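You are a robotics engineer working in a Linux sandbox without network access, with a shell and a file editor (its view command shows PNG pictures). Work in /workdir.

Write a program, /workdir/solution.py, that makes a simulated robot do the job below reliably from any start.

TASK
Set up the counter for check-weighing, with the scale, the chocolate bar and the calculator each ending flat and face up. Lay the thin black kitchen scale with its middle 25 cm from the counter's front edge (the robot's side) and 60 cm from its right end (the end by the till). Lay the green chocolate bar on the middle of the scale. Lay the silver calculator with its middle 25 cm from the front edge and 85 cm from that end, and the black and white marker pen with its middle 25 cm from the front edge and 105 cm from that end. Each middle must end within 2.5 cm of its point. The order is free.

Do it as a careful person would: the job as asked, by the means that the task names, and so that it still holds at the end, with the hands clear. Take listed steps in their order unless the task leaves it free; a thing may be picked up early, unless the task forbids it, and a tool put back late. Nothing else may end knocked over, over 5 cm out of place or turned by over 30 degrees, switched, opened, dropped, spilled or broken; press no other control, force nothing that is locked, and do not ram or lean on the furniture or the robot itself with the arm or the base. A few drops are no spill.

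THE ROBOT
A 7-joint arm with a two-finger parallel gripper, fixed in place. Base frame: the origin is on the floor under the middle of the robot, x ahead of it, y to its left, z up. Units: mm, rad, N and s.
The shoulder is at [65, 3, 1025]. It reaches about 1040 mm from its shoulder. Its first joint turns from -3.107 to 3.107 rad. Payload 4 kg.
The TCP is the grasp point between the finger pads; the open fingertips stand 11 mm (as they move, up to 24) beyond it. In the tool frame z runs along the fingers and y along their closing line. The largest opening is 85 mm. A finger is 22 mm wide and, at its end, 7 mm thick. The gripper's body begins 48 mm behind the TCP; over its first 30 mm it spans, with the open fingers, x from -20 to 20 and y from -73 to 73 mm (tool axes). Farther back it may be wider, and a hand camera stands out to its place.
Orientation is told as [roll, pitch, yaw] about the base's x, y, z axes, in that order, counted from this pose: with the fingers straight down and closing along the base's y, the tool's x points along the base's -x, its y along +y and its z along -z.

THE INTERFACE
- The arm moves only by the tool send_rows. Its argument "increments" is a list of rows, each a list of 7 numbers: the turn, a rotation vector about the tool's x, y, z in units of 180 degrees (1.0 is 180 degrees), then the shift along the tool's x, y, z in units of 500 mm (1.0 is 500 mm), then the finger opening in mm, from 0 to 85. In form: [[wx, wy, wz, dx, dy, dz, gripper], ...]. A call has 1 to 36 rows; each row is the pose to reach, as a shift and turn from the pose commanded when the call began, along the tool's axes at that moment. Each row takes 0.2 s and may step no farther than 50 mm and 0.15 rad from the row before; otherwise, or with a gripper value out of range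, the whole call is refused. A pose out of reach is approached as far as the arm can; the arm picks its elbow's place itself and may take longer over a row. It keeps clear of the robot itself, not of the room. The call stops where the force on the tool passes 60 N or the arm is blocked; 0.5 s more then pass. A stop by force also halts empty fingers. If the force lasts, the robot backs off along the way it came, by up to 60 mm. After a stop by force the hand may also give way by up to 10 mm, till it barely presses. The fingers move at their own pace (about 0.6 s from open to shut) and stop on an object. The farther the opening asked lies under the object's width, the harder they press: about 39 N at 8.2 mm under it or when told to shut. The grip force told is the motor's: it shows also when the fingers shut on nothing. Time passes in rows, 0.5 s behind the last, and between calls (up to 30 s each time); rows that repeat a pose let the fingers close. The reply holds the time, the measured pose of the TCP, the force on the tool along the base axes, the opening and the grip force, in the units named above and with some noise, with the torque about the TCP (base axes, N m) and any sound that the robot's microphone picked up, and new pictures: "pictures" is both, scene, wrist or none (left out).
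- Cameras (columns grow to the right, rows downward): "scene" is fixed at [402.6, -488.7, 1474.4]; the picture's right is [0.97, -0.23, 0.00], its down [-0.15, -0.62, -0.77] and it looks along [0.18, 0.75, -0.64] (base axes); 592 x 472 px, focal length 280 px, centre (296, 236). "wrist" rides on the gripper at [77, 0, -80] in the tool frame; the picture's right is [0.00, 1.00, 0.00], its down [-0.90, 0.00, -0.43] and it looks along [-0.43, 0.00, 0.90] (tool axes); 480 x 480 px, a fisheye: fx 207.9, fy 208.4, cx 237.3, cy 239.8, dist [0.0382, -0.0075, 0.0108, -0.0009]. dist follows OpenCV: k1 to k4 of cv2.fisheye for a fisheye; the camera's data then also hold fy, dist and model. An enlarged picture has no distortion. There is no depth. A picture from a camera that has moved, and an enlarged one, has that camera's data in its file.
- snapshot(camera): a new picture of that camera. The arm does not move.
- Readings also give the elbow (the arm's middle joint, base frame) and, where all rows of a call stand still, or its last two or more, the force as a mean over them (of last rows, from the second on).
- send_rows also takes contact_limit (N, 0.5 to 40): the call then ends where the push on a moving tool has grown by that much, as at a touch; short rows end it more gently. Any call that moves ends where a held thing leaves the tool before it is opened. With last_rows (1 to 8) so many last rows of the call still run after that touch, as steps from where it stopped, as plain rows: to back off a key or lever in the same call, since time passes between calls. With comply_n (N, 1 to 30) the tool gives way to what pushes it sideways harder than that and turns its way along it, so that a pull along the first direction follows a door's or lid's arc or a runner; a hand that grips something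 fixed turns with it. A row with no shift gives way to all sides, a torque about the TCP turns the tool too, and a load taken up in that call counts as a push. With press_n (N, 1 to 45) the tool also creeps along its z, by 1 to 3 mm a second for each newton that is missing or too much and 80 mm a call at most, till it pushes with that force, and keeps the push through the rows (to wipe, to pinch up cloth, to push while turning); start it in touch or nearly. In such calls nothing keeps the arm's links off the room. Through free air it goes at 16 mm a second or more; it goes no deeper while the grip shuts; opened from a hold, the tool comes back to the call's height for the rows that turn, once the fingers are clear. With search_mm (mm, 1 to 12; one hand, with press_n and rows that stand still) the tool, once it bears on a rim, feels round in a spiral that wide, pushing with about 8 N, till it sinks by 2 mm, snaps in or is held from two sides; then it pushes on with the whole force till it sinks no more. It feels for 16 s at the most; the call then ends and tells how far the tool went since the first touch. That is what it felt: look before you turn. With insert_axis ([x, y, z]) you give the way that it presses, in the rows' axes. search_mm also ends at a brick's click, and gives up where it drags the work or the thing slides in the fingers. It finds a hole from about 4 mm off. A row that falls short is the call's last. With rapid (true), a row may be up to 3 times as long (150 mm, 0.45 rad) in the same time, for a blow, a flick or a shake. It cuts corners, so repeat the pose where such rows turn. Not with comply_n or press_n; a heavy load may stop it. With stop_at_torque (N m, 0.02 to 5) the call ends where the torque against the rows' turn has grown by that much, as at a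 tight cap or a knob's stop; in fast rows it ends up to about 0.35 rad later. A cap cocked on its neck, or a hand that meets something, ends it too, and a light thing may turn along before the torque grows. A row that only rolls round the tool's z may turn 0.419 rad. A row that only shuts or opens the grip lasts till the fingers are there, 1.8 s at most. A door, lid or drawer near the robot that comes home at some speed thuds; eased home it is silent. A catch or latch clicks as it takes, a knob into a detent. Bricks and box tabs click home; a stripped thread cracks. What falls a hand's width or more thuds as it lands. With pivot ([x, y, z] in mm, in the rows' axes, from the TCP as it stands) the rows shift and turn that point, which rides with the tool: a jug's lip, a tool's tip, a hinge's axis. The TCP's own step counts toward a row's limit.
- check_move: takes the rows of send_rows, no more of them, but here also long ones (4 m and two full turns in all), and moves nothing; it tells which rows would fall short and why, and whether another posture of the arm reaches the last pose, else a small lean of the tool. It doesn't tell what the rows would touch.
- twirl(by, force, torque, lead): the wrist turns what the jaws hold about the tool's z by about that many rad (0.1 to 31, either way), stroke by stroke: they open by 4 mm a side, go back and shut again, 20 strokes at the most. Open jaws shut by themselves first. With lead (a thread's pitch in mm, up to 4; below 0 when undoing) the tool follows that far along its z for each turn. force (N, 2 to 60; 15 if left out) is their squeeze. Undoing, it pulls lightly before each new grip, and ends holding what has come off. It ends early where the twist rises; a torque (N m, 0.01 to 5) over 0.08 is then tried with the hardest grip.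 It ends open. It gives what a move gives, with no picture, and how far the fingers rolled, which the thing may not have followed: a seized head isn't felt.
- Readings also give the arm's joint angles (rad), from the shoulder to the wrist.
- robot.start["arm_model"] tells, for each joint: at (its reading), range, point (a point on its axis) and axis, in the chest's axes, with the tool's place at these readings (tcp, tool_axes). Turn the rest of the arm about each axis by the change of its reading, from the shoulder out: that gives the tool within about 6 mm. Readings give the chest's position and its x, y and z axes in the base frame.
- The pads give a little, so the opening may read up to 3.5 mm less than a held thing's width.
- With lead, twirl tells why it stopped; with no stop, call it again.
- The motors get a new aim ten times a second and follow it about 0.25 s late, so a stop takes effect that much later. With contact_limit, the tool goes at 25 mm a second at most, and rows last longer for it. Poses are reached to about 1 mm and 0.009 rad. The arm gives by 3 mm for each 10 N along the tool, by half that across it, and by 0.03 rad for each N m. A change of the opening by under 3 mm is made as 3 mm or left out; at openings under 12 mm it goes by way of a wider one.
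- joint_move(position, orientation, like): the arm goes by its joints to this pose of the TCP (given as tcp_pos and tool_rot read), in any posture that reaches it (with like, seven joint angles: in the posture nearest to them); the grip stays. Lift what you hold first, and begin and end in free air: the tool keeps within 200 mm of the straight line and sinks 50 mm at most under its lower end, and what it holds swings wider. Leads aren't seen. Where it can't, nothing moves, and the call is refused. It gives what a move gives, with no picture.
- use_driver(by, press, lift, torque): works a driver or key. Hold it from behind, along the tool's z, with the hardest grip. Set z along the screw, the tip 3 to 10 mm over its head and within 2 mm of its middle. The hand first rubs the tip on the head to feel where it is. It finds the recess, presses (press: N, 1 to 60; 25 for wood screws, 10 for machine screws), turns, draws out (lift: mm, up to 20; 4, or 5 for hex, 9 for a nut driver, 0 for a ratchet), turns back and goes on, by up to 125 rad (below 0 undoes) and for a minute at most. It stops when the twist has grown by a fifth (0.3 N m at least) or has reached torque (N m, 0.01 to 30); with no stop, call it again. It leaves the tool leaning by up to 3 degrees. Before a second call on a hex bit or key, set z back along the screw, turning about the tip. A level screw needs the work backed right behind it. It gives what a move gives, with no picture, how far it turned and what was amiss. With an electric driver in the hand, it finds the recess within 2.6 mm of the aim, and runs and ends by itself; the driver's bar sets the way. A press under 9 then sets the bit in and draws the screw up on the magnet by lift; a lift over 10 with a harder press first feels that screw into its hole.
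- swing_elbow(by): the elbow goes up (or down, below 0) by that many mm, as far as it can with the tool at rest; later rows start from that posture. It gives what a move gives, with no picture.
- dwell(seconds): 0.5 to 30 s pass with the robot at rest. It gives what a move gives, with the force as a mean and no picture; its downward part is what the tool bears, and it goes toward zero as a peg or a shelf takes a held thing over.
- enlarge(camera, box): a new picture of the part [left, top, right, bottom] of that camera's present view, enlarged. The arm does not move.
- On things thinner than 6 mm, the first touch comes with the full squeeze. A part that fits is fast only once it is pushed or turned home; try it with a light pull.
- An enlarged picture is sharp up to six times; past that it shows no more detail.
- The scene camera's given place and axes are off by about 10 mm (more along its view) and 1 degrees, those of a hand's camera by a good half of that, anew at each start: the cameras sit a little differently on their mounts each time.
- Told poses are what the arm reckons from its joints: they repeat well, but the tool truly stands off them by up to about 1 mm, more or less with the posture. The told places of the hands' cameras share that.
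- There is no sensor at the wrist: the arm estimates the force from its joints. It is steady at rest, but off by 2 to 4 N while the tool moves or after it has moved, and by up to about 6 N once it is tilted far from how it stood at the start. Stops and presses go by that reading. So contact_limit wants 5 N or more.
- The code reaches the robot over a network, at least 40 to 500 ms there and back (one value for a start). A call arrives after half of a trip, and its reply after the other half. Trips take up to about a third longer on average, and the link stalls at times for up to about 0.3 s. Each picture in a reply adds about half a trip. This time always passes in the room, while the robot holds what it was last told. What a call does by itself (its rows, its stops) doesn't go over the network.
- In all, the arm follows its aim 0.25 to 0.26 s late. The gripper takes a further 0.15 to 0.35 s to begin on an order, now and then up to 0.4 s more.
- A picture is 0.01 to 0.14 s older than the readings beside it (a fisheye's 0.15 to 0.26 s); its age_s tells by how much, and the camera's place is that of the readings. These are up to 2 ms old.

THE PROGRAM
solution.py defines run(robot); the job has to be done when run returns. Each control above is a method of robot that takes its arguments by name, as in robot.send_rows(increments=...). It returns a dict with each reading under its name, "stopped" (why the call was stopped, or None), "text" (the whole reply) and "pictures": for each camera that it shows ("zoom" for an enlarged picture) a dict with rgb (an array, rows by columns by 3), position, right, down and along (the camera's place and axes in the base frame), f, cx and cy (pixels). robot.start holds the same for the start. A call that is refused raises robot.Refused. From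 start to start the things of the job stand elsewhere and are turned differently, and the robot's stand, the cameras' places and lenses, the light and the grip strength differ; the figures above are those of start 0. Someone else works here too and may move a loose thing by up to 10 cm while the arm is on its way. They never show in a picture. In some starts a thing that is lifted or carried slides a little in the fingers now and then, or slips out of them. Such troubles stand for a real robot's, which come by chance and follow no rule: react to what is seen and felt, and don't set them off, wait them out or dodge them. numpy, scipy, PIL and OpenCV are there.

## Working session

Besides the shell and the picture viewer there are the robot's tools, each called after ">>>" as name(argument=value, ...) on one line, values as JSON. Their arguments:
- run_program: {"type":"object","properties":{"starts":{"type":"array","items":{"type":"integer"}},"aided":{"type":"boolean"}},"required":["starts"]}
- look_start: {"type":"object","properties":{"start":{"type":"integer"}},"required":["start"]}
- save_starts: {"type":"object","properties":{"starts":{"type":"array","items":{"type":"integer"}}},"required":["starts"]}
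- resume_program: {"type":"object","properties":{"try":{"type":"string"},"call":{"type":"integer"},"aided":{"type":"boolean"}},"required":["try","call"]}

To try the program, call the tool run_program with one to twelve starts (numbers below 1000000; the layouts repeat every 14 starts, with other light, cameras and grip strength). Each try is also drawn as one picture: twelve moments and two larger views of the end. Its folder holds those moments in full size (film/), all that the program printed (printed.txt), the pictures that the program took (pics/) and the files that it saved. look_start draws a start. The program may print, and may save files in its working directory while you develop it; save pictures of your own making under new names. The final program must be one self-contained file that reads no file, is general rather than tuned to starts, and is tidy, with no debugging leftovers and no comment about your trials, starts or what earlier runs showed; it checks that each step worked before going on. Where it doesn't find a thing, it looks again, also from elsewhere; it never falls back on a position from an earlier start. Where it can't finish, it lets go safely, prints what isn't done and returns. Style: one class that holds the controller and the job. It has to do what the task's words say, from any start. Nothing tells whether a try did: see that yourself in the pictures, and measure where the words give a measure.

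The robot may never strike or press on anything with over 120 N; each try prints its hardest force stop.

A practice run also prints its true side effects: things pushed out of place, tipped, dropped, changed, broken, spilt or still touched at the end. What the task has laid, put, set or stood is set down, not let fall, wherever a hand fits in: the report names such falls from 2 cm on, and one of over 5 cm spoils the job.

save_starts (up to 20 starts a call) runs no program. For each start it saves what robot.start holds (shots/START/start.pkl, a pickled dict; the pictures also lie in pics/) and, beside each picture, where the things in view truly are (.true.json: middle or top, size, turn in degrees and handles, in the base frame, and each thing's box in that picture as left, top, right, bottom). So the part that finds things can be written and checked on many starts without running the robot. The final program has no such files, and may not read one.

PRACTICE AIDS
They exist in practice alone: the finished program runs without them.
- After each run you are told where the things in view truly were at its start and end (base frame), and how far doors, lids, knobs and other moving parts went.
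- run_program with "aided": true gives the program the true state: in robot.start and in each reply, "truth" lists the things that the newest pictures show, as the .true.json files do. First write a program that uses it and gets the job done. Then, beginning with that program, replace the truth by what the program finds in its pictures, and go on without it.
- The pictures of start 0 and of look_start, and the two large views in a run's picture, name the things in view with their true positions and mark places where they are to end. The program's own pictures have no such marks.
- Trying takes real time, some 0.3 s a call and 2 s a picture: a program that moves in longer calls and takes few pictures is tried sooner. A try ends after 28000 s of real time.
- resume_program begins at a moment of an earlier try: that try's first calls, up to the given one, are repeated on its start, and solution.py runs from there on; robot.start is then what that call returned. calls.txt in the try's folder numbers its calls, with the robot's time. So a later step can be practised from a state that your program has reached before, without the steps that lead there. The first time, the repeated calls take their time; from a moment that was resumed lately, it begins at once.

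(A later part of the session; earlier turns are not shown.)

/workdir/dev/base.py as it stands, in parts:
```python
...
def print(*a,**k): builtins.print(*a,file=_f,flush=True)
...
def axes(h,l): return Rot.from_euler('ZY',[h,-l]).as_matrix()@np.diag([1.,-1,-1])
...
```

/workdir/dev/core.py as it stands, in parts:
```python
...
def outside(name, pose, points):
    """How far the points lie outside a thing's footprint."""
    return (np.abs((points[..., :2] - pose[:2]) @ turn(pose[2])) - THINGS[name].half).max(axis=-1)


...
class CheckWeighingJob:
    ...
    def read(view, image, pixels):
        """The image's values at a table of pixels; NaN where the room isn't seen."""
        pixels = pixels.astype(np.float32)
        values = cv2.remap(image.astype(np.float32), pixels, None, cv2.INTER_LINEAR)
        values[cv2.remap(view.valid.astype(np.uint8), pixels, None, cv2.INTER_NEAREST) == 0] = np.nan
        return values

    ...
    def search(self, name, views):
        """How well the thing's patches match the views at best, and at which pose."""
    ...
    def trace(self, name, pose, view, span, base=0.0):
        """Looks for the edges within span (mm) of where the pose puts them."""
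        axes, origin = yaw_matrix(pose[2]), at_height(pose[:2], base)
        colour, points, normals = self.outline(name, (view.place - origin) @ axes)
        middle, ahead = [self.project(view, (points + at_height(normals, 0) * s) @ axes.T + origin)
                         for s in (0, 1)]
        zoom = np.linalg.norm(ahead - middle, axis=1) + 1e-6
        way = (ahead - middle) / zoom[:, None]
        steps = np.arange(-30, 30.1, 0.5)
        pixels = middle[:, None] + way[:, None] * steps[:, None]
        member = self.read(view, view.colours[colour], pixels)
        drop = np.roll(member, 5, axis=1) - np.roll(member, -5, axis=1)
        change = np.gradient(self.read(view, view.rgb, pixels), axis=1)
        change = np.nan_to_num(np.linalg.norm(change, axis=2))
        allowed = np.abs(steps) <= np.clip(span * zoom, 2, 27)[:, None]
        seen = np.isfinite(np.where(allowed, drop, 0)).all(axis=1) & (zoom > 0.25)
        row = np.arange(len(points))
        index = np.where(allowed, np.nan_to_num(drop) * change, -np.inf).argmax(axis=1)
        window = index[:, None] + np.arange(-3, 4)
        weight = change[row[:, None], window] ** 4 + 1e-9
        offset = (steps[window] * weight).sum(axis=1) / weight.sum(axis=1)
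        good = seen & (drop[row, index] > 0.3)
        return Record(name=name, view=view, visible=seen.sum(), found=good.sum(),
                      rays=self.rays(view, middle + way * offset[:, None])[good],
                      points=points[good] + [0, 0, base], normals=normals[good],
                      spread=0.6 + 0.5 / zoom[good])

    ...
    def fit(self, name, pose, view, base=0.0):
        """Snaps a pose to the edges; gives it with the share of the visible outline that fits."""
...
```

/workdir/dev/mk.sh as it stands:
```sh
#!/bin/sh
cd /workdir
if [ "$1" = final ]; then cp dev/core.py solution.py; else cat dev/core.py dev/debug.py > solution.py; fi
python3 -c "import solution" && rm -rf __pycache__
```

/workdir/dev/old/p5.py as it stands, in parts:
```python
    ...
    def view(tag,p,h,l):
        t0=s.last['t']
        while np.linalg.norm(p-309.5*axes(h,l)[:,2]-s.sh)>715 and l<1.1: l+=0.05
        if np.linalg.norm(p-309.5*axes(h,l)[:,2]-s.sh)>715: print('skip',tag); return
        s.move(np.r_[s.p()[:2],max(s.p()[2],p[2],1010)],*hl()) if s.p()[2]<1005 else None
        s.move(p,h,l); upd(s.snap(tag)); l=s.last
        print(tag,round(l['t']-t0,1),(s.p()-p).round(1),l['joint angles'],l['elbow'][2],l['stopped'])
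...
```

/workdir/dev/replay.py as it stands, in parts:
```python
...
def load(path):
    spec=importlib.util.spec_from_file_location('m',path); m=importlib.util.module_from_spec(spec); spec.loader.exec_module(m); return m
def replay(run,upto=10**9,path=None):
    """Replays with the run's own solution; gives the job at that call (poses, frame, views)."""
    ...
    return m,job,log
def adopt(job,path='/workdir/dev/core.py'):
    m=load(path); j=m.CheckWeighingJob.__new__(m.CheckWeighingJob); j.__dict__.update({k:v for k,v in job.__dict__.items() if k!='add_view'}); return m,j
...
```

View /tmp/o.png

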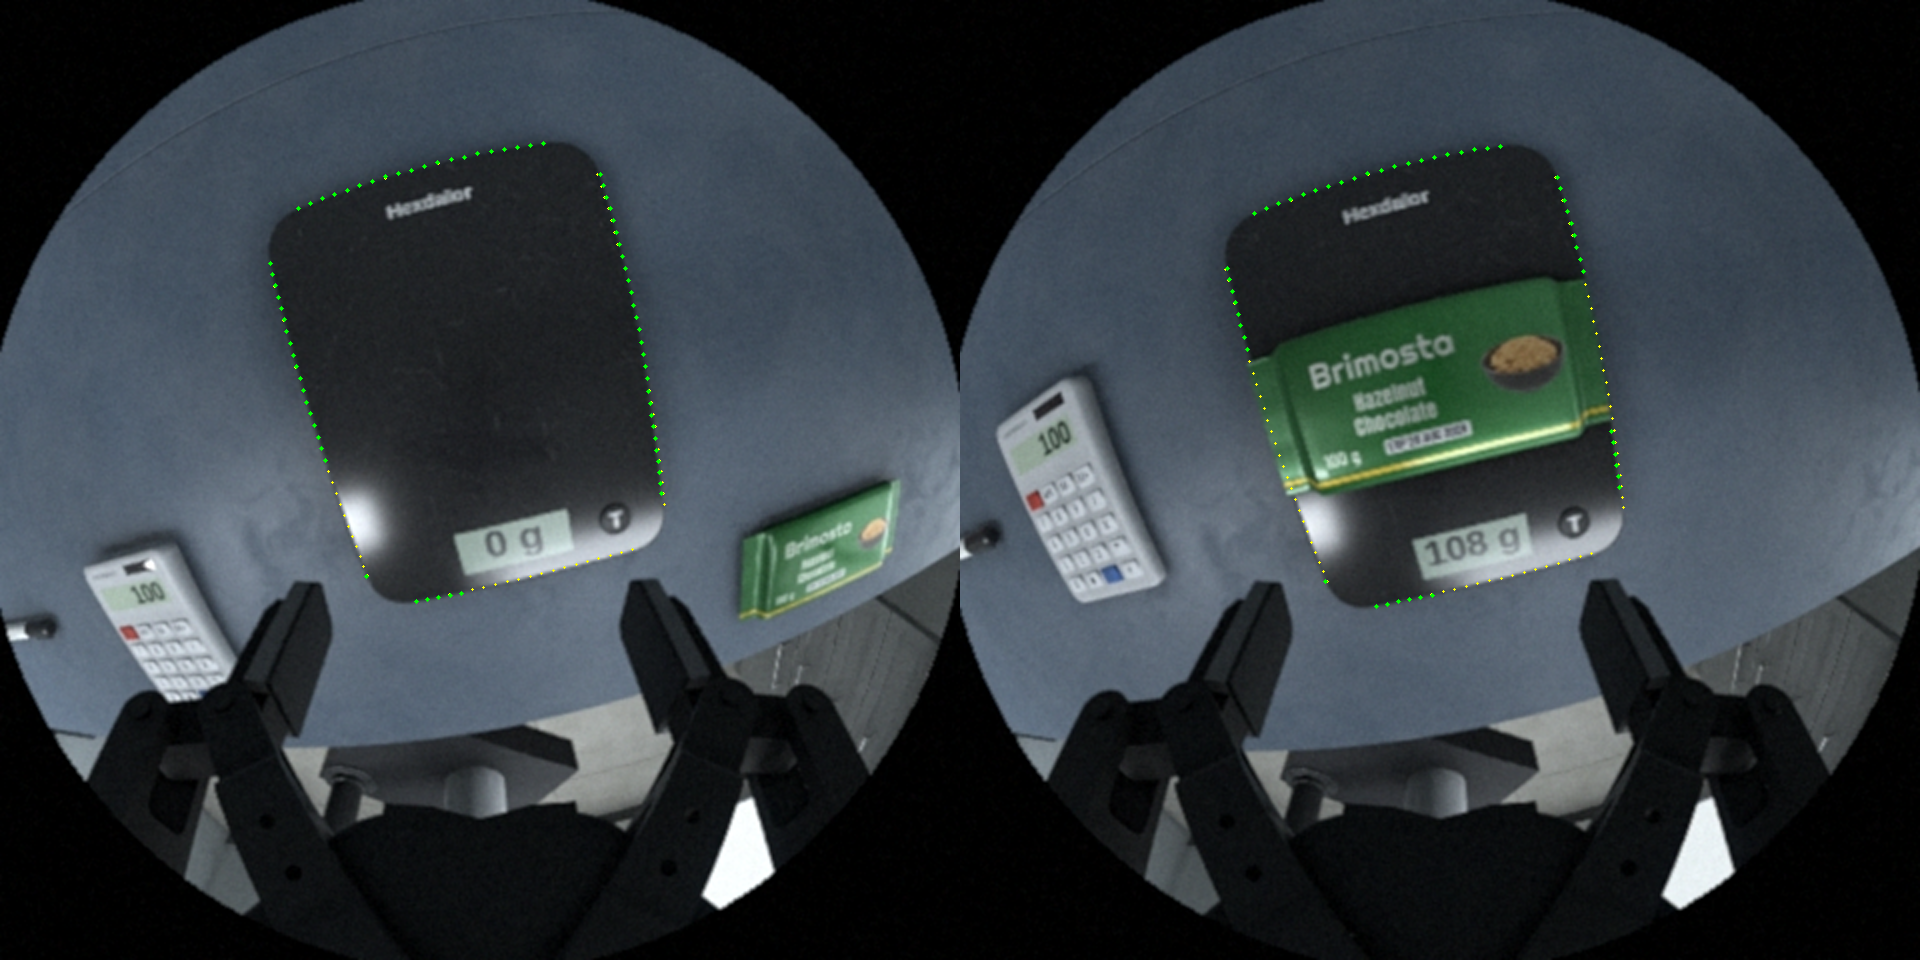

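```bash
cd /workdir && python3 - <<'EOF'
s=open('dev/core.py').read()
s=s.replace('''        member = self.read(view, view.colours[colour], pixels)
        drop = np.roll(member, 5, axis=1) - np.roll(member, -5, axis=1)
''','''        glossy = ["thing"] if name == "scale" else []  # glare hides its colour in places
        member = np.array([self.read(view, view.colours[c], pixels) for c in [colour, *glossy]])
        drop = (np.roll(member, 5, axis=2) - np.roll(member, -5, axis=2)).max(axis=0)
''')
s=s.replace('''        row = np.arange(len(points))
''','''        if name == "scale":
            for other in self.poses.keys() - {name}:
                seen &= outside(other, self.poses[other], points @ axes.T + origin) > 8
        row = np.arange(len(points))
''')
open('dev/core.py','w').write(s)
EOF
cat > /tmp/t.py <<'EOF'
import sys; sys.path.insert(0,'/workdir/dev')
from replay import *
m,job,log=replay('010_start0')
m,job=adopt(job)
V={v.call:v for v in job.views}
for c in (17,25,33,85,87,89,97,105):
    print(c,job.fit('scale',np.array([-598.2,248.2,0]) if c>30 else np.array([-575,346 if c==17 else 248,0]),V[c]))
EOF
python3 /tmp/t.py; dev/mk.sh
```

```text
Not done: the scale wasn't found.
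17 (array([-573.55,  346.31,   -0.  ]), np.float64(0.9861111111111112))
25 (array([-575.32,  247.47,   -0.  ]), np.float64(1.0))
33 (array([-598.05,  248.2 ,   -0.01]), np.float64(1.0))
85 (array([-598.13,  248.23,   -0.01]), np.float64(1.0))
87 (array([-597.68,  248.09,   -0.01]), np.float64(1.0))
89 (array([-598.8 ,  247.9 ,   -0.01]), np.float64(1.0))
97 (array([-598.18,  248.51,   -0.01]), np.float64(1.0))
105 (array([-597.34,  247.58,   -0.01]), np.float64(1.0))
```

>>> run_program(starts=[1,2,3,4,5,6,7], aided=true)

```text
start 1: the program ran to its end; ended at 162 s after 78 calls; force stops 0; side effects: none; picture: runs/011_start1/film.png
truly, at the start (base frame, mm): kitchen scale middle [599.0, 142.0, 929.0], turned -45.0 degrees; packing counter top [576.0, 541.0, 920.0], turned -45.0 degrees; chocolate bar middle [708.0, -91.0, 926.0], turned -45.0 degrees; calculator middle [293.0, 381.0, 930.0], turned -45.0 degrees; marker pen middle [208.0, 518.0, 929.0], turned -45.0 degrees; kitchen scale tare button middle [577.0, 43.0, 939.0], slid to -0.0 (shut 0.0, open 2.0)
truly, at the end (base frame, mm): kitchen scale middle [578.0, 303.0, 929.0], turned -46.0 degrees; packing counter top [576.0, 541.0, 920.0], turned -45.0 degrees; chocolate bar middle [578.0, 303.0, 944.0], turned -46.0 degrees; calculator middle [403.0, 490.0, 930.0], turned -45.0 degrees; marker pen middle [262.0, 628.0, 929.0], turned -45.0 degrees; kitchen scale tare button middle [555.0, 203.0, 939.0], slid to -0.0 (shut 0.0, open 2.0)
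truly, parts that move: kitchen scale tare button slides from 0 (shut) to 2 (open) mm: -0 at the start, -0 to -0 on the way, -0 at the end; stationery drawer slides from 0 (shut) to 250 (open) mm: 0 at the start, 0 to 0 on the way, 0 at the end; cleaning drawer slides from 0 (shut) to 250 (open) mm: 0 at the start, 0 to 0 on the way, 0 at the end; spares drawer slides from 0 (shut) to 250 (open) mm: 0 at the start, 0 to 0 on the way, 0 at the end; stapler arm turns from 0 (shut) to 9 (open) degrees: -0 at the start, -0 to -0 on the way, -0 at the end

start 2: the program ran to its end; ended at 189 s after 82 calls; force stops 0; side effects: none; picture: runs/011_start2/film.png
truly, at the start (base frame, mm): kitchen scale middle [505.0, 146.0, 929.0], turned -45.0 degrees; packing counter top [576.0, 470.0, 920.0], turned -45.0 degrees; chocolate bar middle [719.0, -114.0, 926.0], turned -45.0 degrees; calculator middle [295.0, 311.0, 930.0], turned -45.0 degrees; marker pen middle [184.0, 478.0, 929.0], turned -45.0 degrees; kitchen scale tare button middle [483.0, 46.0, 939.0], slid to -0.0 (shut 0.0, open 2.0); stationery drawer middle [358.0, 267.0, 828.0], slid to 0.0 (shut 0.0, open 250.0)
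truly, at the end (base frame, mm): kitchen scale middle [580.0, 238.0, 929.0], turned -46.0 degrees; packing counter top [576.0, 470.0, 920.0], turned -45.0 degrees; chocolate bar middle [578.0, 237.0, 944.0], turned -46.0 degrees; calculator middle [400.0, 418.0, 930.0], turned -45.0 degrees; marker pen middle [258.0, 558.0, 929.0], turned -45.0 degrees; kitchen scale tare button middle [557.0, 138.0, 939.0], slid to -0.0 (shut 0.0, open 2.0); stationery drawer middle [358.0, 267.0, 828.0], slid to 0.0 (shut 0.0, open 250.0)
truly, parts that move: kitchen scale tare button slides from 0 (shut) to 2 (open) mm: -0 at the start, -0 to -0 on the way, -0 at the end; stationery drawer slides from 0 (shut) to 250 (open) mm: 0 at the start, 0 to 0 on the way, 0 at the end; cleaning drawer slides from 0 (shut) to 250 (open) mm: 0 at the start, 0 to 0 on the way, 0 at the end; spares drawer slides from 0 (shut) to 250 (open) mm: 0 at the start, 0 to 0 on the way, 0 at the end

start 3: the program ran to its end; ended at 208 s after 112 calls; force stops 0; side effects: none; picture: runs/011_start3/film.png
truly, at the start (base frame, mm): kitchen scale middle [472.0, 252.0, 929.0], turned -45.0 degrees; packing counter top [611.0, 506.0, 920.0], turned -45.0 degrees; chocolate bar middle [721.0, 89.0, 926.0], turned -45.0 degrees; calculator middle [353.0, 390.0, 930.0], turned -45.0 degrees; marker pen middle [261.0, 486.0, 929.0], turned -45.0 degrees; kitchen scale tare button middle [450.0, 152.0, 939.0], slid to -0.0 (shut 0.0, open 2.0); stationery drawer middle [394.0, 302.0, 828.0], slid to 0.0 (shut 0.0, open 250.0)
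truly, at the end (base frame, mm): kitchen scale middle [611.0, 277.0, 929.0], turned -46.0 degrees; packing counter top [611.0, 506.0, 920.0], turned -45.0 degrees; chocolate bar middle [610.0, 275.0, 944.0], turned -46.0 degrees; calculator middle [436.0, 454.0, 930.0], turned -46.0 degrees; marker pen middle [293.0, 595.0, 929.0], turned -45.0 degrees; kitchen scale tare button middle [588.0, 178.0, 939.0], slid to -0.0 (shut 0.0, open 2.0); stationery drawer middle [394.0, 302.0, 828.0], slid to 0.0 (shut 0.0, open 250.0)
truly, parts that move: kitchen scale tare button slides from 0 (shut) to 2 (open) mm: -0 at the start, -0 to -0 on the way, -0 at the end; stationery drawer slides from 0 (shut) to 250 (open) mm: 0 at the start, 0 to 0 on the way, 0 at the end; cleaning drawer slides from 0 (shut) to 250 (open) mm: 0 at the start, 0 to 0 on the way, 0 at the end; spares drawer slides from 0 (shut) to 250 (open) mm: 0 at the start, 0 to 0 on the way, 0 at the end; stapler arm turns from 0 (shut) to 9 (open) degrees: -0 at the start, -0 to -0 on the way, -0 at the end

start 4: the program ran to its end; ended at 257 s after 118 calls; force stops 0; side effects: none; picture: runs/011_start4/film.png
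truly, at the start (base frame, mm): kitchen scale middle [469.0, 318.0, 929.0], turned -45.0 degrees; packing counter top [576.0, 541.0, 920.0], turned -45.0 degrees; chocolate bar middle [776.0, -65.0, 926.0], turned -45.0 degrees; calculator middle [268.0, 429.0, 930.0], turned -45.0 degrees; marker pen middle [82.0, 578.0, 929.0], turned -45.0 degrees; spares drawer middle [37.0, 659.0, 828.0], slid to 0.0 (shut 0.0, open 250.0); stationery drawer middle [358.0, 337.0, 828.0], slid to 0.0 (shut 0.0, open 250.0)
truly, at the end (base frame, mm): kitchen scale middle [577.0, 314.0, 929.0], turned -45.0 degrees; packing counter top [576.0, 541.0, 920.0], turned -45.0 degrees; chocolate bar middle [578.0, 315.0, 944.0], turned -45.0 degrees; calculator middle [402.0, 491.0, 930.0], turned -45.0 degrees; marker pen middle [261.0, 630.0, 929.0], turned -45.0 degrees; kitchen scale tare button middle [555.0, 214.0, 939.0], slid to -0.0 (shut 0.0, open 2.0)
truly, parts that move: spares drawer slides from 0 (shut) to 250 (open) mm: 0 at the start, 0 to 0 on the way, 0 at the end; stationery drawer slides from 0 (shut) to 250 (open) mm: 0 at the start, 0 to 0 on the way, 0 at the end; kitchen scale tare button slides from 0 (shut) to 2 (open) mm: -0 at the start, -0 to -0 on the way, -0 at the end; cleaning drawer slides from 0 (shut) to 250 (open) mm: 0 at the start, 0 to 0 on the way, 0 at the end; stapler arm turns from 0 (shut) to 9 (open) degrees: -0 at the start, -0 to -0 on the way, -0 at the end

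start 5: the program ran to its end; ended at 182 s after 90 calls; force stops 0; side effects: none; picture: runs/011_start5/film.png
truly, at the start (base frame, mm): kitchen scale middle [419.0, 267.0, 929.0], turned -45.0 degrees; packing counter top [541.0, 506.0, 920.0], turned -45.0 degrees; chocolate bar middle [674.0, 118.0, 926.0], turned -45.0 degrees; calculator middle [237.0, 407.0, 930.0], turned -45.0 degrees; marker pen middle [105.0, 547.0, 929.0], turned -45.0 degrees; kitchen scale tare button middle [397.0, 168.0, 939.0], slid to -0.0 (shut 0.0, open 2.0); stationery drawer middle [323.0, 302.0, 828.0], slid to 0.0 (shut 0.0, open 250.0)
truly, at the end (base frame, mm): kitchen scale middle [543.0, 276.0, 929.0], turned -46.0 degrees; packing counter top [541.0, 506.0, 920.0], turned -45.0 degrees; chocolate bar middle [543.0, 278.0, 944.0], turned -46.0 degrees; calculator middle [366.0, 455.0, 930.0], turned -45.0 degrees; marker pen middle [225.0, 595.0, 929.0], turned -45.0 degrees; kitchen scale tare button middle [519.0, 177.0, 939.0], slid to -0.0 (shut 0.0, open 2.0)
truly, parts that move: kitchen scale tare button slides from 0 (shut) to 2 (open) mm: -0 at the start, -0 to -0 on the way, -0 at the end; stationery drawer slides from 0 (shut) to 250 (open) mm: 0 at the start, 0 to 0 on the way, 0 at the end; cleaning drawer slides from 0 (shut) to 250 (open) mm: 0 at the start, 0 to 0 on the way, 0 at the end; stapler arm turns from 0 (shut) to 9 (open) degrees: -0 at the start, -0 to -0 on the way, -0 at the end

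start 6: the program ran to its end; ended at 185 s after 90 calls; force stops 0; side effects: none; picture: runs/011_start6/film.png
truly, at the start (base frame, mm): kitchen scale middle [296.0, -563.0, 929.0], turned -135.0 degrees; packing counter top [576.0, -612.0, 920.0], turned -135.0 degrees; chocolate bar middle [137.0, -922.0, 926.0], turned -135.0 degrees; calculator middle [472.0, -260.0, 930.0], turned -135.0 degrees; marker pen middle [715.0, -60.0, 929.0], turned -135.0 degrees; stationery drawer middle [373.0, -394.0, 828.0], slid to 0.0 (shut 0.0, open 250.0); spares drawer middle [694.0, -72.0, 828.0], slid to 0.0 (shut 0.0, open 250.0); kitchen scale tare button middle [196.0, -541.0, 939.0], slid to -0.0 (shut 0.0, open 2.0)
truly, at the end (base frame, mm): kitchen scale middle [346.0, -615.0, 929.0], turned -135.0 degrees; packing counter top [576.0, -612.0, 920.0], turned -135.0 degrees; chocolate bar middle [346.0, -616.0, 944.0], turned -136.0 degrees; calculator middle [524.0, -438.0, 930.0], turned -135.0 degrees; marker pen middle [664.0, -297.0, 929.0], turned -135.0 degrees; stationery drawer middle [373.0, -394.0, 828.0], slid to 0.0 (shut 0.0, open 250.0); kitchen scale tare button middle [247.0, -592.0, 939.0], slid to -0.0 (shut 0.0, open 2.0)
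truly, parts that move: stationery drawer slides from 0 (shut) to 250 (open) mm: 0 at the start, 0 to 0 on the way, 0 at the end; spares drawer slides from 0 (shut) to 250 (open) mm: 0 at the start, 0 to 0 on the way, 0 at the end; kitchen scale tare button slides from 0 (shut) to 2 (open) mm: -0 at the start, -0 to -0 on the way, -0 at the end; cleaning drawer slides from 0 (shut) to 250 (open) mm: 0 at the start, 0 to 0 on the way, 0 at the end; stapler arm turns from 0 (shut) to 9 (open) degrees: -0 at the start, -0 to -0 on the way, -0 at the end

start 7: the program ran to its end; ended at 166 s after 86 calls; force stops 0; side effects: none; picture: runs/011_start7/film.png
truly, at the start (base frame, mm): kitchen scale middle [541.0, 390.0, 929.0], turned -45.0 degrees; packing counter top [611.0, 577.0, 920.0], turned -45.0 degrees; chocolate bar middle [806.0, 98.0, 926.0], turned -45.0 degrees; calculator middle [324.0, 446.0, 930.0], turned -45.0 degrees; marker pen middle [219.0, 557.0, 929.0], turned -45.0 degrees; kitchen scale tare button middle [519.0, 290.0, 939.0], slid to -0.0 (shut 0.0, open 2.0)
truly, at the end (base frame, mm): kitchen scale middle [611.0, 351.0, 929.0], turned -45.0 degrees; packing counter top [611.0, 577.0, 920.0], turned -45.0 degrees; chocolate bar middle [612.0, 350.0, 944.0], turned -44.0 degrees; calculator middle [438.0, 527.0, 930.0], turned -45.0 degrees; marker pen middle [296.0, 666.0, 929.0], turned -45.0 degrees; kitchen scale tare button middle [590.0, 251.0, 939.0], slid to -0.0 (shut 0.0, open 2.0); stationery drawer middle [394.0, 373.0, 828.0], slid to 0.0 (shut 0.0, open 250.0)
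truly, parts that move: kitchen scale tare button slides from 0 (shut) to 2 (open) mm: -0 at the start, -0 to -0 on the way, -0 at the end; stationery drawer slides from 0 (shut) to 250 (open) mm: 0 at the start, 0 to 0 on the way, 0 at the end; cleaning drawer slides from 0 (shut) to 250 (open) mm: 0 at the start, 0 to 0 on the way, 0 at the end; spares drawer slides from 0 (shut) to 250 (open) mm: 0 at the start, 0 to 0 on the way, 0 at the end; stapler arm turns from 0 (shut) to 9 (open) degrees: -0 at the start, -0 to -0 on the way, -0 at the end
```

```bash
cd /workdir && cat > dev/summ.py <<'EOF'
import sys,glob,re,pickle,os,numpy as np
np.set_printoptions(suppress=True,precision=1,linewidth=200)
G={'kitchen scale':(-600,250),'calculator':(-850,250),'marker pen':(-1050,250)}
for d in sorted(sum([glob.glob(f'/workdir/runs/{a}_start*') for a in sys.argv[1:]],[]),key=lambda d:(d.split('/')[-1][:3],int(d.split('start')[1]))):
    txt=open(d+'/dbg.txt').read(); pr=open(d+'/printed.txt').read().strip()
    start,log=pickle.load(open(d+'/log.pkl','rb')); T={}
    for r in [start]+[l[2] for l in log if isinstance(l[2],dict)]:
        for t in r.get('truth') or []: T[t['name']]=t
    e=''
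    if 'packing counter' in T:
        C=T['packing counter']; a=np.radians(C['yaw']); R=np.array([[np.cos(a),-np.sin(a)],[np.sin(a),np.cos(a)]])
        P={k:R.T@(np.array(t['centre'][:2])-C['top'][:2])-[765,-410] for k,t in T.items() if 'centre' in t}
        e=[np.linalg.norm(P[k]-g) for k,g in G.items()]+[np.linalg.norm(P['chocolate bar']-P['kitchen scale'])]; e=np.array(e)
    cal=re.search(r'^cal (\[.*?\])',txt,re.M)
    n=int(d.split('start')[1])
    cnt={k:len(re.findall(p,txt)) for k,p in dict(push='  push ',carry='  carry ',FAIL='FAILED',LOST='LOST',doubt='DOUBT',land='LANDING',ref='REFUSED',rec='recentre',text=' text:',srch='search').items()}
    cnt['srch']-=4; cnt['rec']-=2
    fits=[float(x) for x in re.findall(r'fit \w+ ([\d.]+) .* bare 0.0',txt)]
    print(d.split('/')[-1],f'L{n%14}',e,'cal',cal and re.sub(' +',' ',cal[1]),re.search(r'END #\d+ t=\d+',txt)[0][4:],' '.join(f'{k}={v}' for k,v in cnt.items() if v),'minfit',min(fits or [0]),pr[:150])
EOF
python3 dev/summ.py 011
```

```text
011_start1 L1 [8.3 2.  1.5 0. ] cal [ 3.4 -0.7 -0.5 -0.1] #78 t=162 push=3 carry=2 minfit 0.93 
011_start2 L2 [2.2 2.9 3.4 2.2] cal [ 0.6 -2.8 -1.5 -0.1] #82 t=189 push=3 carry=2 srch=1 minfit 0.87 
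011_start3 L3 [3.6 2.  3.4 2.2] cal [-1.8 -1.1 -1. 0. ] #112 t=208 push=4 carry=2 doubt=6 srch=4 minfit 0.84 
011_start4 L4 [3.8 3.1 0.7 1.4] cal [-1.2 1.6 -0.8 0. ] #118 t=256 push=4 carry=3 FAIL=1 doubt=3 srch=5 minfit 0.0 
011_start5 L5 [1.5 2.7 1.5 2. ] cal [-1.5 0.4 -0.6 -0. ] #90 t=182 push=4 carry=2 doubt=2 minfit 0.96 
011_start6 L6 [0.6 1.3 0.5 1. ] cal [-1.6 0.9 -0.9 0. ] #90 t=184 push=4 carry=2 doubt=2 minfit 0.98 
011_start7 L7 [5.2 3.  0.7 1.4] cal [-1.2 -2.7 -1.9 -0.2] #86 t=166 push=4 carry=2 minfit 0.96 
```

>>> run_program(starts=[8,9,10,11,12,13], aided=true)

```text
start 8: the program ran to its end; ended at 239 s after 116 calls; force stops 0; side effects: none; picture: runs/012_start8/film.png
truly, at the start (base frame, mm): kitchen scale middle [593.0, 478.0, 929.0], turned -45.0 degrees; packing counter top [611.0, 577.0, 920.0], turned -45.0 degrees; chocolate bar middle [753.0, -94.0, 926.0], turned -45.0 degrees; calculator middle [347.0, 387.0, 930.0], turned -45.0 degrees; marker pen middle [196.0, 553.0, 929.0], turned -45.0 degrees; stationery drawer middle [394.0, 373.0, 828.0], slid to 0.0 (shut 0.0, open 250.0); kitchen scale tare button middle [571.0, 378.0, 939.0], slid to -0.0 (shut 0.0, open 2.0)
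truly, at the end (base frame, mm): kitchen scale middle [615.0, 349.0, 929.0], turned -46.0 degrees; packing counter top [611.0, 577.0, 920.0], turned -45.0 degrees; chocolate bar middle [614.0, 352.0, 944.0], turned -47.0 degrees; calculator middle [439.0, 524.0, 930.0], turned -45.0 degrees; marker pen middle [295.0, 667.0, 929.0], turned -45.0 degrees; kitchen scale tare button middle [591.0, 250.0, 939.0], slid to -0.0 (shut 0.0, open 2.0); stationery drawer middle [394.0, 373.0, 828.0], slid to 0.0 (shut 0.0, open 250.0)
truly, parts that move: stationery drawer slides from 0 (shut) to 250 (open) mm: 0 at the start, 0 to 0 on the way, 0 at the end; kitchen scale tare button slides from 0 (shut) to 2 (open) mm: -0 at the start, -0 to -0 on the way, -0 at the end; cleaning drawer slides from 0 (shut) to 250 (open) mm: 0 at the start, 0 to 0 on the way, 0 at the end; spares drawer slides from 0 (shut) to 250 (open) mm: 0 at the start, 0 to 0 on the way, 0 at the end; stapler arm turns from 0 (shut) to 9 (open) degrees: -0 at the start, -0 to -0 on the way, -0 at the end

start 9: the program ran to its end; ended at 223 s after 102 calls; force stops 0; side effects: none; picture: runs/012_start9/film.png
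truly, at the start (base frame, mm): kitchen scale middle [435.0, 375.0, 929.0], turned -45.0 degrees; packing counter top [576.0, 541.0, 920.0], turned -45.0 degrees; chocolate bar middle [650.0, -56.0, 926.0], turned -45.0 degrees; calculator middle [258.0, 467.0, 930.0], turned -45.0 degrees; marker pen middle [112.0, 560.0, 929.0], turned -45.0 degrees; kitchen scale tare button middle [413.0, 276.0, 939.0], slid to -0.0 (shut 0.0, open 2.0); stationery drawer middle [359.0, 337.0, 828.0], slid to 0.0 (shut 0.0, open 250.0)
truly, at the end (base frame, mm): kitchen scale middle [577.0, 314.0, 929.0], turned -46.0 degrees; packing counter top [576.0, 541.0, 920.0], turned -45.0 degrees; chocolate bar middle [578.0, 315.0, 944.0], turned -47.0 degrees; calculator middle [403.0, 491.0, 930.0], turned -45.0 degrees; marker pen middle [260.0, 632.0, 929.0], turned -45.0 degrees; kitchen scale tare button middle [553.0, 215.0, 939.0], slid to -0.0 (shut 0.0, open 2.0)
truly, parts that move: kitchen scale tare button slides from 0 (shut) to 2 (open) mm: -0 at the start, -0 to -0 on the way, -0 at the end; stationery drawer slides from 0 (shut) to 250 (open) mm: 0 at the start, 0 to 0 on the way, 0 at the end; cleaning drawer slides from 0 (shut) to 250 (open) mm: 0 at the start, 0 to 0 on the way, 0 at the end; spares drawer slides from 0 (shut) to 250 (open) mm: 0 at the start, 0 to 0 on the way, 0 at the end; stapler arm turns from 0 (shut) to 9 (open) degrees: -0 at the start, -0 to -0 on the way, -0 at the end

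start 10: the program ran to its end; ended at 226 s after 96 calls; force stops 0; side effects: none; picture: runs/012_start10/film.png
truly, at the start (base frame, mm): kitchen scale middle [655.0, 417.0, 929.0], turned -45.0 degrees; packing counter top [611.0, 577.0, 920.0], turned -45.0 degrees; chocolate bar middle [836.0, 138.0, 926.0], turned -45.0 degrees; calculator middle [398.0, 387.0, 930.0], turned -45.0 degrees; marker pen middle [148.0, 586.0, 929.0], turned -45.0 degrees; stationery drawer middle [394.0, 373.0, 828.0], slid to 0.0 (shut 0.0, open 250.0); spares drawer middle [72.0, 694.0, 828.0], slid to 0.0 (shut 0.0, open 250.0)
truly, at the end (base frame, mm): kitchen scale middle [618.0, 350.0, 929.0], turned -46.0 degrees; packing counter top [611.0, 577.0, 920.0], turned -45.0 degrees; chocolate bar middle [619.0, 352.0, 944.0], turned -47.0 degrees; calculator middle [439.0, 524.0, 930.0], turned -45.0 degrees; marker pen middle [298.0, 665.0, 929.0], turned -45.0 degrees; kitchen scale tare button middle [594.0, 251.0, 939.0], slid to -0.0 (shut 0.0, open 2.0); stationery drawer middle [394.0, 373.0, 828.0], slid to 0.0 (shut 0.0, open 250.0)
truly, parts that move: stationery drawer slides from 0 (shut) to 250 (open) mm: 0 at the start, 0 to 0 on the way, 0 at the end; spares drawer slides from 0 (shut) to 250 (open) mm: 0 at the start, 0 to 0 on the way, 0 at the end; kitchen scale tare button slides from 0 (shut) to 2 (open) mm: -0 at the start, -0 to -0 on the way, -0 at the end; cleaning drawer slides from 0 (shut) to 250 (open) mm: 0 at the start, 0 to 0 on the way, 0 at the end; stapler arm turns from 0 (shut) to 9 (open) degrees: -0 at the start, -0 to -0 on the way, -0 at the end

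start 11: the program ran to its end; ended at 185 s after 86 calls; force stops 0; side effects: none; picture: runs/012_start11/film.png
truly, at the start (base frame, mm): kitchen scale middle [530.0, 267.0, 929.0], turned -45.0 degrees; packing counter top [576.0, 612.0, 920.0], turned -45.0 degrees; chocolate bar middle [711.0, 59.0, 926.0], turned -45.0 degrees; calculator middle [297.0, 571.0, 930.0], turned -45.0 degrees; marker pen middle [114.0, 726.0, 929.0], turned -45.0 degrees; kitchen scale tare button middle [508.0, 167.0, 939.0], slid to -0.0 (shut 0.0, open 2.0); cleaning drawer middle [680.0, 87.0, 828.0], slid to 0.0 (shut 0.0, open 250.0)
truly, at the end (base frame, mm): kitchen scale middle [583.0, 382.0, 929.0], turned -46.0 degrees; packing counter top [576.0, 612.0, 920.0], turned -45.0 degrees; chocolate bar middle [583.0, 384.0, 944.0], turned -46.0 degrees; calculator middle [406.0, 559.0, 930.0], turned -46.0 degrees; marker pen middle [262.0, 700.0, 929.0], turned -45.0 degrees; kitchen scale tare button middle [560.0, 283.0, 939.0], slid to -0.0 (shut 0.0, open 2.0); stationery drawer middle [358.0, 408.0, 828.0], slid to 0.0 (shut 0.0, open 250.0)
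truly, parts that move: kitchen scale tare button slides from 0 (shut) to 2 (open) mm: -0 at the start, -0 to -0 on the way, -0 at the end; cleaning drawer slides from 0 (shut) to 250 (open) mm: 0 at the start, 0 to 0 on the way, 0 at the end; stationery drawer slides from 0 (shut) to 250 (open) mm: 0 at the start, 0 to 0 on the way, 0 at the end; spares drawer slides from 0 (shut) to 250 (open) mm: 0 at the start, 0 to 0 on the way, 0 at the end; stapler arm turns from 0 (shut) to 9 (open) degrees: -0 at the start, -0 to -0 on the way, -0 at the end

start 12: the program ran to its end; ended at 282 s after 118 calls; force stops 0; side effects: none; picture: runs/012_start12/film.png
truly, at the start (base frame, mm): kitchen scale middle [506.0, 335.0, 929.0], turned -45.0 degrees; packing counter top [576.0, 541.0, 920.0], turned -45.0 degrees; chocolate bar middle [758.0, -61.0, 926.0], turned -45.0 degrees; calculator middle [194.0, 433.0, 930.0], turned -45.0 degrees; marker pen middle [49.0, 605.0, 929.0], turned -45.0 degrees; kitchen scale tare button middle [484.0, 236.0, 939.0], slid to -0.0 (shut 0.0, open 2.0); stationery drawer middle [358.0, 337.0, 828.0], slid to 0.0 (shut 0.0, open 250.0)
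truly, at the end (base frame, mm): kitchen scale middle [577.0, 313.0, 929.0], turned -42.0 degrees; packing counter top [576.0, 541.0, 920.0], turned -45.0 degrees; chocolate bar middle [578.0, 312.0, 944.0], turned -41.0 degrees; calculator middle [401.0, 488.0, 930.0], turned -45.0 degrees; marker pen middle [260.0, 629.0, 929.0], turned -45.0 degrees; kitchen scale tare button middle [561.0, 212.0, 939.0], slid to -0.0 (shut 0.0, open 2.0)
truly, parts that move: kitchen scale tare button slides from 0 (shut) to 2 (open) mm: -0 at the start, -0 to -0 on the way, -0 at the end; stationery drawer slides from 0 (shut) to 250 (open) mm: 0 at the start, 0 to 0 on the way, 0 at the end; stapler arm turns from 0 (shut) to 9 (open) degrees: -0 at the start, -0 to -0 on the way, -0 at the end

start 13: the program ran to its end; ended at 183 s after 96 calls; force stops 0; side effects: none; picture: runs/012_start13/film.png
truly, at the start (base frame, mm): kitchen scale middle [500.0, 405.0, 929.0], turned -45.0 degrees; packing counter top [576.0, 541.0, 920.0], turned -45.0 degrees; chocolate bar middle [747.0, 20.0, 926.0], turned -45.0 degrees; calculator middle [294.0, 484.0, 930.0], turned -45.0 degrees; marker pen middle [154.0, 601.0, 929.0], turned -45.0 degrees; stationery drawer middle [358.0, 337.0, 828.0], slid to 0.0 (shut 0.0, open 250.0)
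truly, at the end (base frame, mm): kitchen scale middle [581.0, 311.0, 929.0], turned -46.0 degrees; packing counter top [576.0, 541.0, 920.0], turned -45.0 degrees; chocolate bar middle [580.0, 313.0, 944.0], turned -46.0 degrees; calculator middle [406.0, 486.0, 930.0], turned -47.0 degrees; marker pen middle [260.0, 629.0, 929.0], turned -45.0 degrees; kitchen scale tare button middle [556.0, 212.0, 939.0], slid to -0.0 (shut 0.0, open 2.0)
truly, parts that move: stationery drawer slides from 0 (shut) to 250 (open) mm: 0 at the start, 0 to 0 on the way, 0 at the end; kitchen scale tare button slides from 0 (shut) to 2 (open) mm: -0 at the start, -0 to -0 on the way, -0 at the end; cleaning drawer slides from 0 (shut) to 250 (open) mm: 0 at the start, 0 to 0 on the way, 0 at the end; spares drawer slides from 0 (shut) to 250 (open) mm: 0 at the start, 0 to 0 on the way, 0 at the end; stapler arm turns from 0 (shut) to 9 (open) degrees: -0 at the start, -0 to -0 on the way, -0 at the end
```

```bash
cd /workdir && python3 dev/summ.py 012; cut -c1-210 runs/011_start4/dbg.txt | sed -n '12,200p' | grep -n -A32 -B12 'FAILED'
```

```text
012_start8 L8 [1.9 1.2 2.1 3.2] cal [ 0.7 1.4 -0.6 0. ] #116 t=238 push=5 carry=3 FAIL=1 doubt=3 srch=2 minfit 0.76 
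012_start9 L9 [3.8 3.  2.9 1.4] cal [-2.6 1.7 -0.7 -0. ] #102 t=222 push=4 carry=2 doubt=3 land=5 srch=2 minfit 0.88 
012_start10 L10 [4.5 1.2 1.7 2.2] cal [ 1.6 1.2 -0.1 -0. ] #96 t=225 push=4 carry=2 doubt=3 land=2 srch=1 minfit 0.91 
012_start11 L11 [3.5 3.2 0.8 2. ] cal [ 0.1 1.7 -0.4 0. ] #86 t=185 push=4 carry=2 minfit 0.95 
012_start12 L12 [3.1 1.8 1.4 1.4] cal [-0.6 -0.1 0.3 0. ] #118 t=281 push=4 carry=3 FAIL=1 doubt=3 srch=5 minfit 0.0 
012_start13 L13 [1.5 3.8 1.4 2.2] cal [ 3.2 -1.2 -0.6 -0.1] #96 t=182 push=4 carry=2 doubt=3 srch=1 minfit 0.89 
66-    fit bar 0.96 [-195.06  121.63   -0.  ] bare 0.0 #76
67-  locate bar [-195.06  121.63   -0.  ] err [-1.3  0.2  0. ] 
68-plan bar 0.0s [('bar', None, [-603.9, 250.1, -0.0])]
69-    shares {'scale': 0.0, 'calculator': 0.0, 'pen': 0.0, 'bar': 0.0}  #78
70-    fit bar 0.98 [-195.17  122.3     0.  ] bare 0.0 #78
71-  carry bar err [-1.4  0.8  0.2] [-196.76  122.3    19.09    0.      0.18   85.  ] -> [-605.49  250.06   37.09   -0.      0.18   71.5 ] 0.31
72-    lower True [ 0.58 -0.4   0.32] #80 t=182 hand=[-196.18  121.9    19.41    0.      0.18   85.  ] w=85.2 gf=0.0 F=[-2.0, 4.7, 1.8] q=[ 0.    1.03  0.16  0.54 -0.02  1.44 -0.7 ]
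73-      TRUE move chocolate bar [-193.78  121.48   -0.  ] z 927.0 tilt 1
74-    fingers 71.5 #81 t=184 hand=[-196.18  121.76   19.21    0.01    0.18   71.5 ] w=75.6 gf=20.7 F=[-1.8, 4.5, 0.8] q=[-0.    1.02  0.16  0.55 -0.02  1.44 -0.7 ]
75-      TRUE move chocolate bar [-224.88  134.23   -0.  ] z 926.0 tilt 0
76-      #82 stopped: stopped in row 7: the held thing left the tool; the commanded pose is now the measured one [0.2, 4.0, -0.3]
77-    fingers 85 #83 t=187 hand=[-272.1   150.95   31.51    0.01    0.18   85.  ] w=85.2 gf=0.0 F=[-0.1, 4.4, 0.0] q=[ 0.14  0.91  0.17  0.76  0.    1.36 -0.82]
78:    carried FAILED
79-    fit bar 0.0 [-603.89  250.06   -0.  ] bare 0.0 #86
80-    search bar 0.18 [-232.  136.    0.]
81-    fit bar 0.0 [-603.89  250.06   -0.  ] bare 0.0 #88
82-    search bar 0.18 [-232.  136.    0.]
83-    fit bar 0.0 [-603.89  250.06   -0.  ] bare 0.0 #90
84-    search bar 0.16 [-580.     40.      1.96]
85-    search bar 0.86 [-228.  136.    0.]
86-    fit bar 0.98 [-225.95  135.04    0.01] bare 0.0 #98
87-  locate bar [-225.95  135.04    0.01] err [-1.1  0.8  0.5] 
88-plan bar 0.0s [('bar', None, [-603.9, 250.1, -0.0])]
89-    shares {'scale': 0.0, 'calculator': 0.0, 'pen': 0.0, 'bar': 0.0}  #100
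90-    fit bar 1.0 [-226.35  135.25    0.01] bare 0.0 #100
91-  carry bar err [-1.5  1.   0.5] [-227.51  135.24   18.57    0.01    0.12   85.  ] -> [-605.05  250.06   36.57   -0.      0.12   71.5 ] 0.25
92-    lower True [ 0.01 -0.23  0.44] #102 t=227 hand=[-227.5   135.     19.01    0.01    0.12   85.  ] w=85.2 gf=0.0 F=[-0.8, 3.1, 0.3] q=[ 0.    1.03  0.05  0.52  0.04  1.5  -0.76]
93-      TRUE move chocolate bar [-224.17  134.93   -0.  ] z 927.0 tilt 1
94-    fingers 71.5 #103 t=229 hand=[-227.5   135.     19.31    0.01    0.12   71.5 ] w=75.6 gf=20.3 F=[-0.8, 2.1, 0.9] q=[ 0.    1.03  0.05  0.52  0.04  1.5  -0.76]
95-      TRUE move chocolate bar [-600.98  250.45   -0.  ] z 958.0 tilt 1
96-      TRUE move chocolate bar [-602.4   250.45   -0.  ] z 945.0 tilt 1
97-    fingers 85 #106 t=239 hand=[-605.51  251.01   37.11   -0.      0.12   85.  ] w=85.2 gf=0.1 F=[-1.7, 3.2, 1.3] q=[ 0.63  0.76  0.04  1.02  0.09  1.34 -1.4 ]
98-    carried True
99-    fit bar 1.0 [-603.59  251.23   -0.  ] bare 0.0 #109
100-  locate bar [-603.59  251.23   -0.  ] err [-1.2  0.8 -0.1] 
101-    fit scale 0.97 [-603.9   250.16   -0.  ] bare 0.0 #111
102-  locate scale [-603.9   250.16   -0.  ] err [-1.5  1.1 -0. ] 
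103-    fit calculator 1.0 [-851.47  250.79   -0.  ] bare 0.03 #113
104-  locate calculator [-851.47  250.79   -0.  ] err [-0.2  0.2 -0.1] 
105-    fit pen 1.0 [-1050.47   250.53     0.  ] bare 0.0 #115
106-  locate pen [-1050.47   250.53     0.  ] err [-1.2  1.2  0.1] 
107-  recentre #115 t=252 hand=[-1024.71   201.38   130.11     2.05     0.15    85.  ] w=85.2 gf=0.1 F=[0.7, 2.6, 1.2] q=[ 1.06  0.67 -0.46  0.96  0.3   1.42 -0.17]
108-    shares {'scale': 0.0, 'calculator': 0.03, 'pen': 0.0, 'bar': 0.0}  #118
109-END #118 t=256 hand=[-746.13   70.59  270.11    1.57    0.12   85.  ] w=85.2 gf=0.1 F=[-0.3, 2.9, 0.3] q=[ 0.78  0.15 -0.01  1.25  0.    1.62  0.  ] cpu 10 {'scale': array([-602.4 ,  249.03,   -0.  ]), 'calcula
```

```bash
cd /workdir && for s in 8 12; do echo == $s; cut -c1-170 runs/012_start$s/dbg.txt | grep -A12 -B8 'FAILED'; done
```

```text
== 8
    fit pen 1.0 [-956.72  149.25    0.03] bare 0.0 #73
  carry pen err [ 1.2  0.2 -0.2] [-951.68  149.4    29.49    3.17    0.27   45.  ] -> [-1044.95   250.      29.49     3.14     0.27    12.  ] 0.69
    lower True [ 0.03  0.15 -0.9 ] #75 t=164 hand=[-951.64  149.55   28.59    3.17    0.27   45.  ] w=45.2 gf=0.1 F=[-0.2, 1.5, 2.9] q=[ 0.67  0.76 -0.67  1.24  0.21  1.1
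    fingers 12 #76 t=166 hand=[-951.29  149.91   28.99    3.17    0.27   12.  ] w=16.8 gf=19.2 F=[0.3, 1.4, 3.1] q=[ 0.67  0.76 -0.67  1.24  0.21  1.17  1.14]
      TRUE move marker pen [-1033.53   241.75     0.07] z 930.0 tilt 72
      #77 stopped: stopped in row 10: the held thing left the tool; the commanded pose is now the measured one [0.9, -0.4, 1.6]
      TRUE move marker pen [-1032.13   229.02     0.05] z 929.0 tilt 0
    fingers 45 #78 t=171 hand=[-1043.64   249.32    43.59     3.14     0.27    45.  ] w=44.8 gf=0.0 F=[0.8, 0.2, 0.6] q=[ 0.99  1.07 -0.58  0.47  0.26  1.54  1.1 ]
    carried FAILED
    fit pen 0.0 [-1050.   250.    -0.] bare 0.82 #81
    search pen 0.72 [-1032.     232.       0.13]
    fit pen 1.0 [-1031.82   229.7      0.07] bare 0.0 #83
  locate pen [-1031.82   229.7      0.07] err [0.3 0.7 0.8] 
plan pen 0.0s [('pen', None, [-1050.0, 250.0, 0.0])]
    shares {'scale': 0.0, 'calculator': 0.0, 'pen': 0.0, 'bar': 0.0}  #85
    fit pen 1.0 [-1030.45   230.69     0.06] bare 0.0 #85
  carry pen err [1.7 1.7 0.3] [-1025.41   230.98    29.49     3.2      0.27    45.  ] -> [-1044.95   250.      29.49     3.14     0.27    12.  ] 0.69
    lower True [0.   0.09 0.5 ] #87 t=185 hand=[-1025.41   231.06    29.99     3.2      0.27    45.  ] w=44.8 gf=0.1 F=[0.3, 2.5, 2.7] q=[ 0.92  1.   -0.6   0.69  0.26  1
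      TRUE move marker pen [-1032.83   229.73     0.05] z 929.0 tilt 2
    fingers 12 #88 t=187 hand=[-1024.98   231.21    30.19     3.2      0.27    12.  ] w=16.8 gf=19.2 F=[0.7, 1.8, 2.1] q=[ 0.91  1.   -0.61  0.69  0.25  1.43  1.15]
      TRUE move marker pen [-1052.62   248.12    -0.  ] z 940.0 tilt 2
== 12
    shares {'scale': 0.0, 'calculator': 0.0, 'pen': 0.0, 'bar': 0.0}  #78
    fit bar 1.0 [-211.07  112.34    0.  ] bare 0.0 #78
  carry bar err [-1.1 -0.9  0.1] [-212.04  112.34   18.43    0.      0.1    85.  ] -> [-603.4   248.91   36.43    0.05    0.1    71.5 ] 0.23
    lower True [ 0.02  0.4  -0.43] #80 t=201 hand=[-212.02  112.73   18.      0.      0.1    85.  ] w=85.3 gf=0.1 F=[-1.5, -0.5, 3.0] q=[-0.04  1.03  0.06  0.53  0.01  1.
    fingers 71.5 #81 t=202 hand=[-212.09  112.66   18.      0.      0.1    71.5 ] w=75.6 gf=22.8 F=[-1.6, -1.1, 2.6] q=[-0.04  1.02  0.06  0.53  0.01  1.5  -0.71]
      TRUE move chocolate bar [-243.19  129.51   -0.02] z 926.0 tilt 0
      #82 stopped: stopped in row 7: the held thing left the tool; the commanded pose is now the measured one [-0.5, -1.4, 1.2]
    fingers 85 #83 t=207 hand=[-285.96  150.12   30.1     0.02    0.11   85.  ] w=85.3 gf=0.1 F=[0.1, -1.5, 1.2] q=[ 0.07  0.92  0.02  0.72  0.06  1.43 -0.83]
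    carried FAILED
    fit bar 0.0 [-602.43  248.96    0.05] bare 0.0 #86
    search bar 0.28 [-248.  132.    0.]
    fit bar 0.0 [-602.43  248.96    0.05] bare 0.0 #88
    search bar 0.28 [-248.  132.    0.]
    fit bar 0.0 [-602.43  248.96    0.05] bare 0.0 #90
    search bar 0.16 [-584.     36.      1.96]
    search bar 0.84 [-244.  128.    0.]
    fit bar 0.98 [-242.91  127.67   -0.02] bare 0.0 #98
  locate bar [-242.91  127.67   -0.02] err [ 0.3 -1.8 -0.2] 
plan bar 0.0s [('bar', None, [-602.4, 249.0, 0.1])]
    shares {'scale': 0.0, 'calculator': 0.0, 'pen': 0.0, 'bar': 0.0}  #100
    fit bar 1.0 [-243.59  128.06   -0.02] bare 0.0 #100
```

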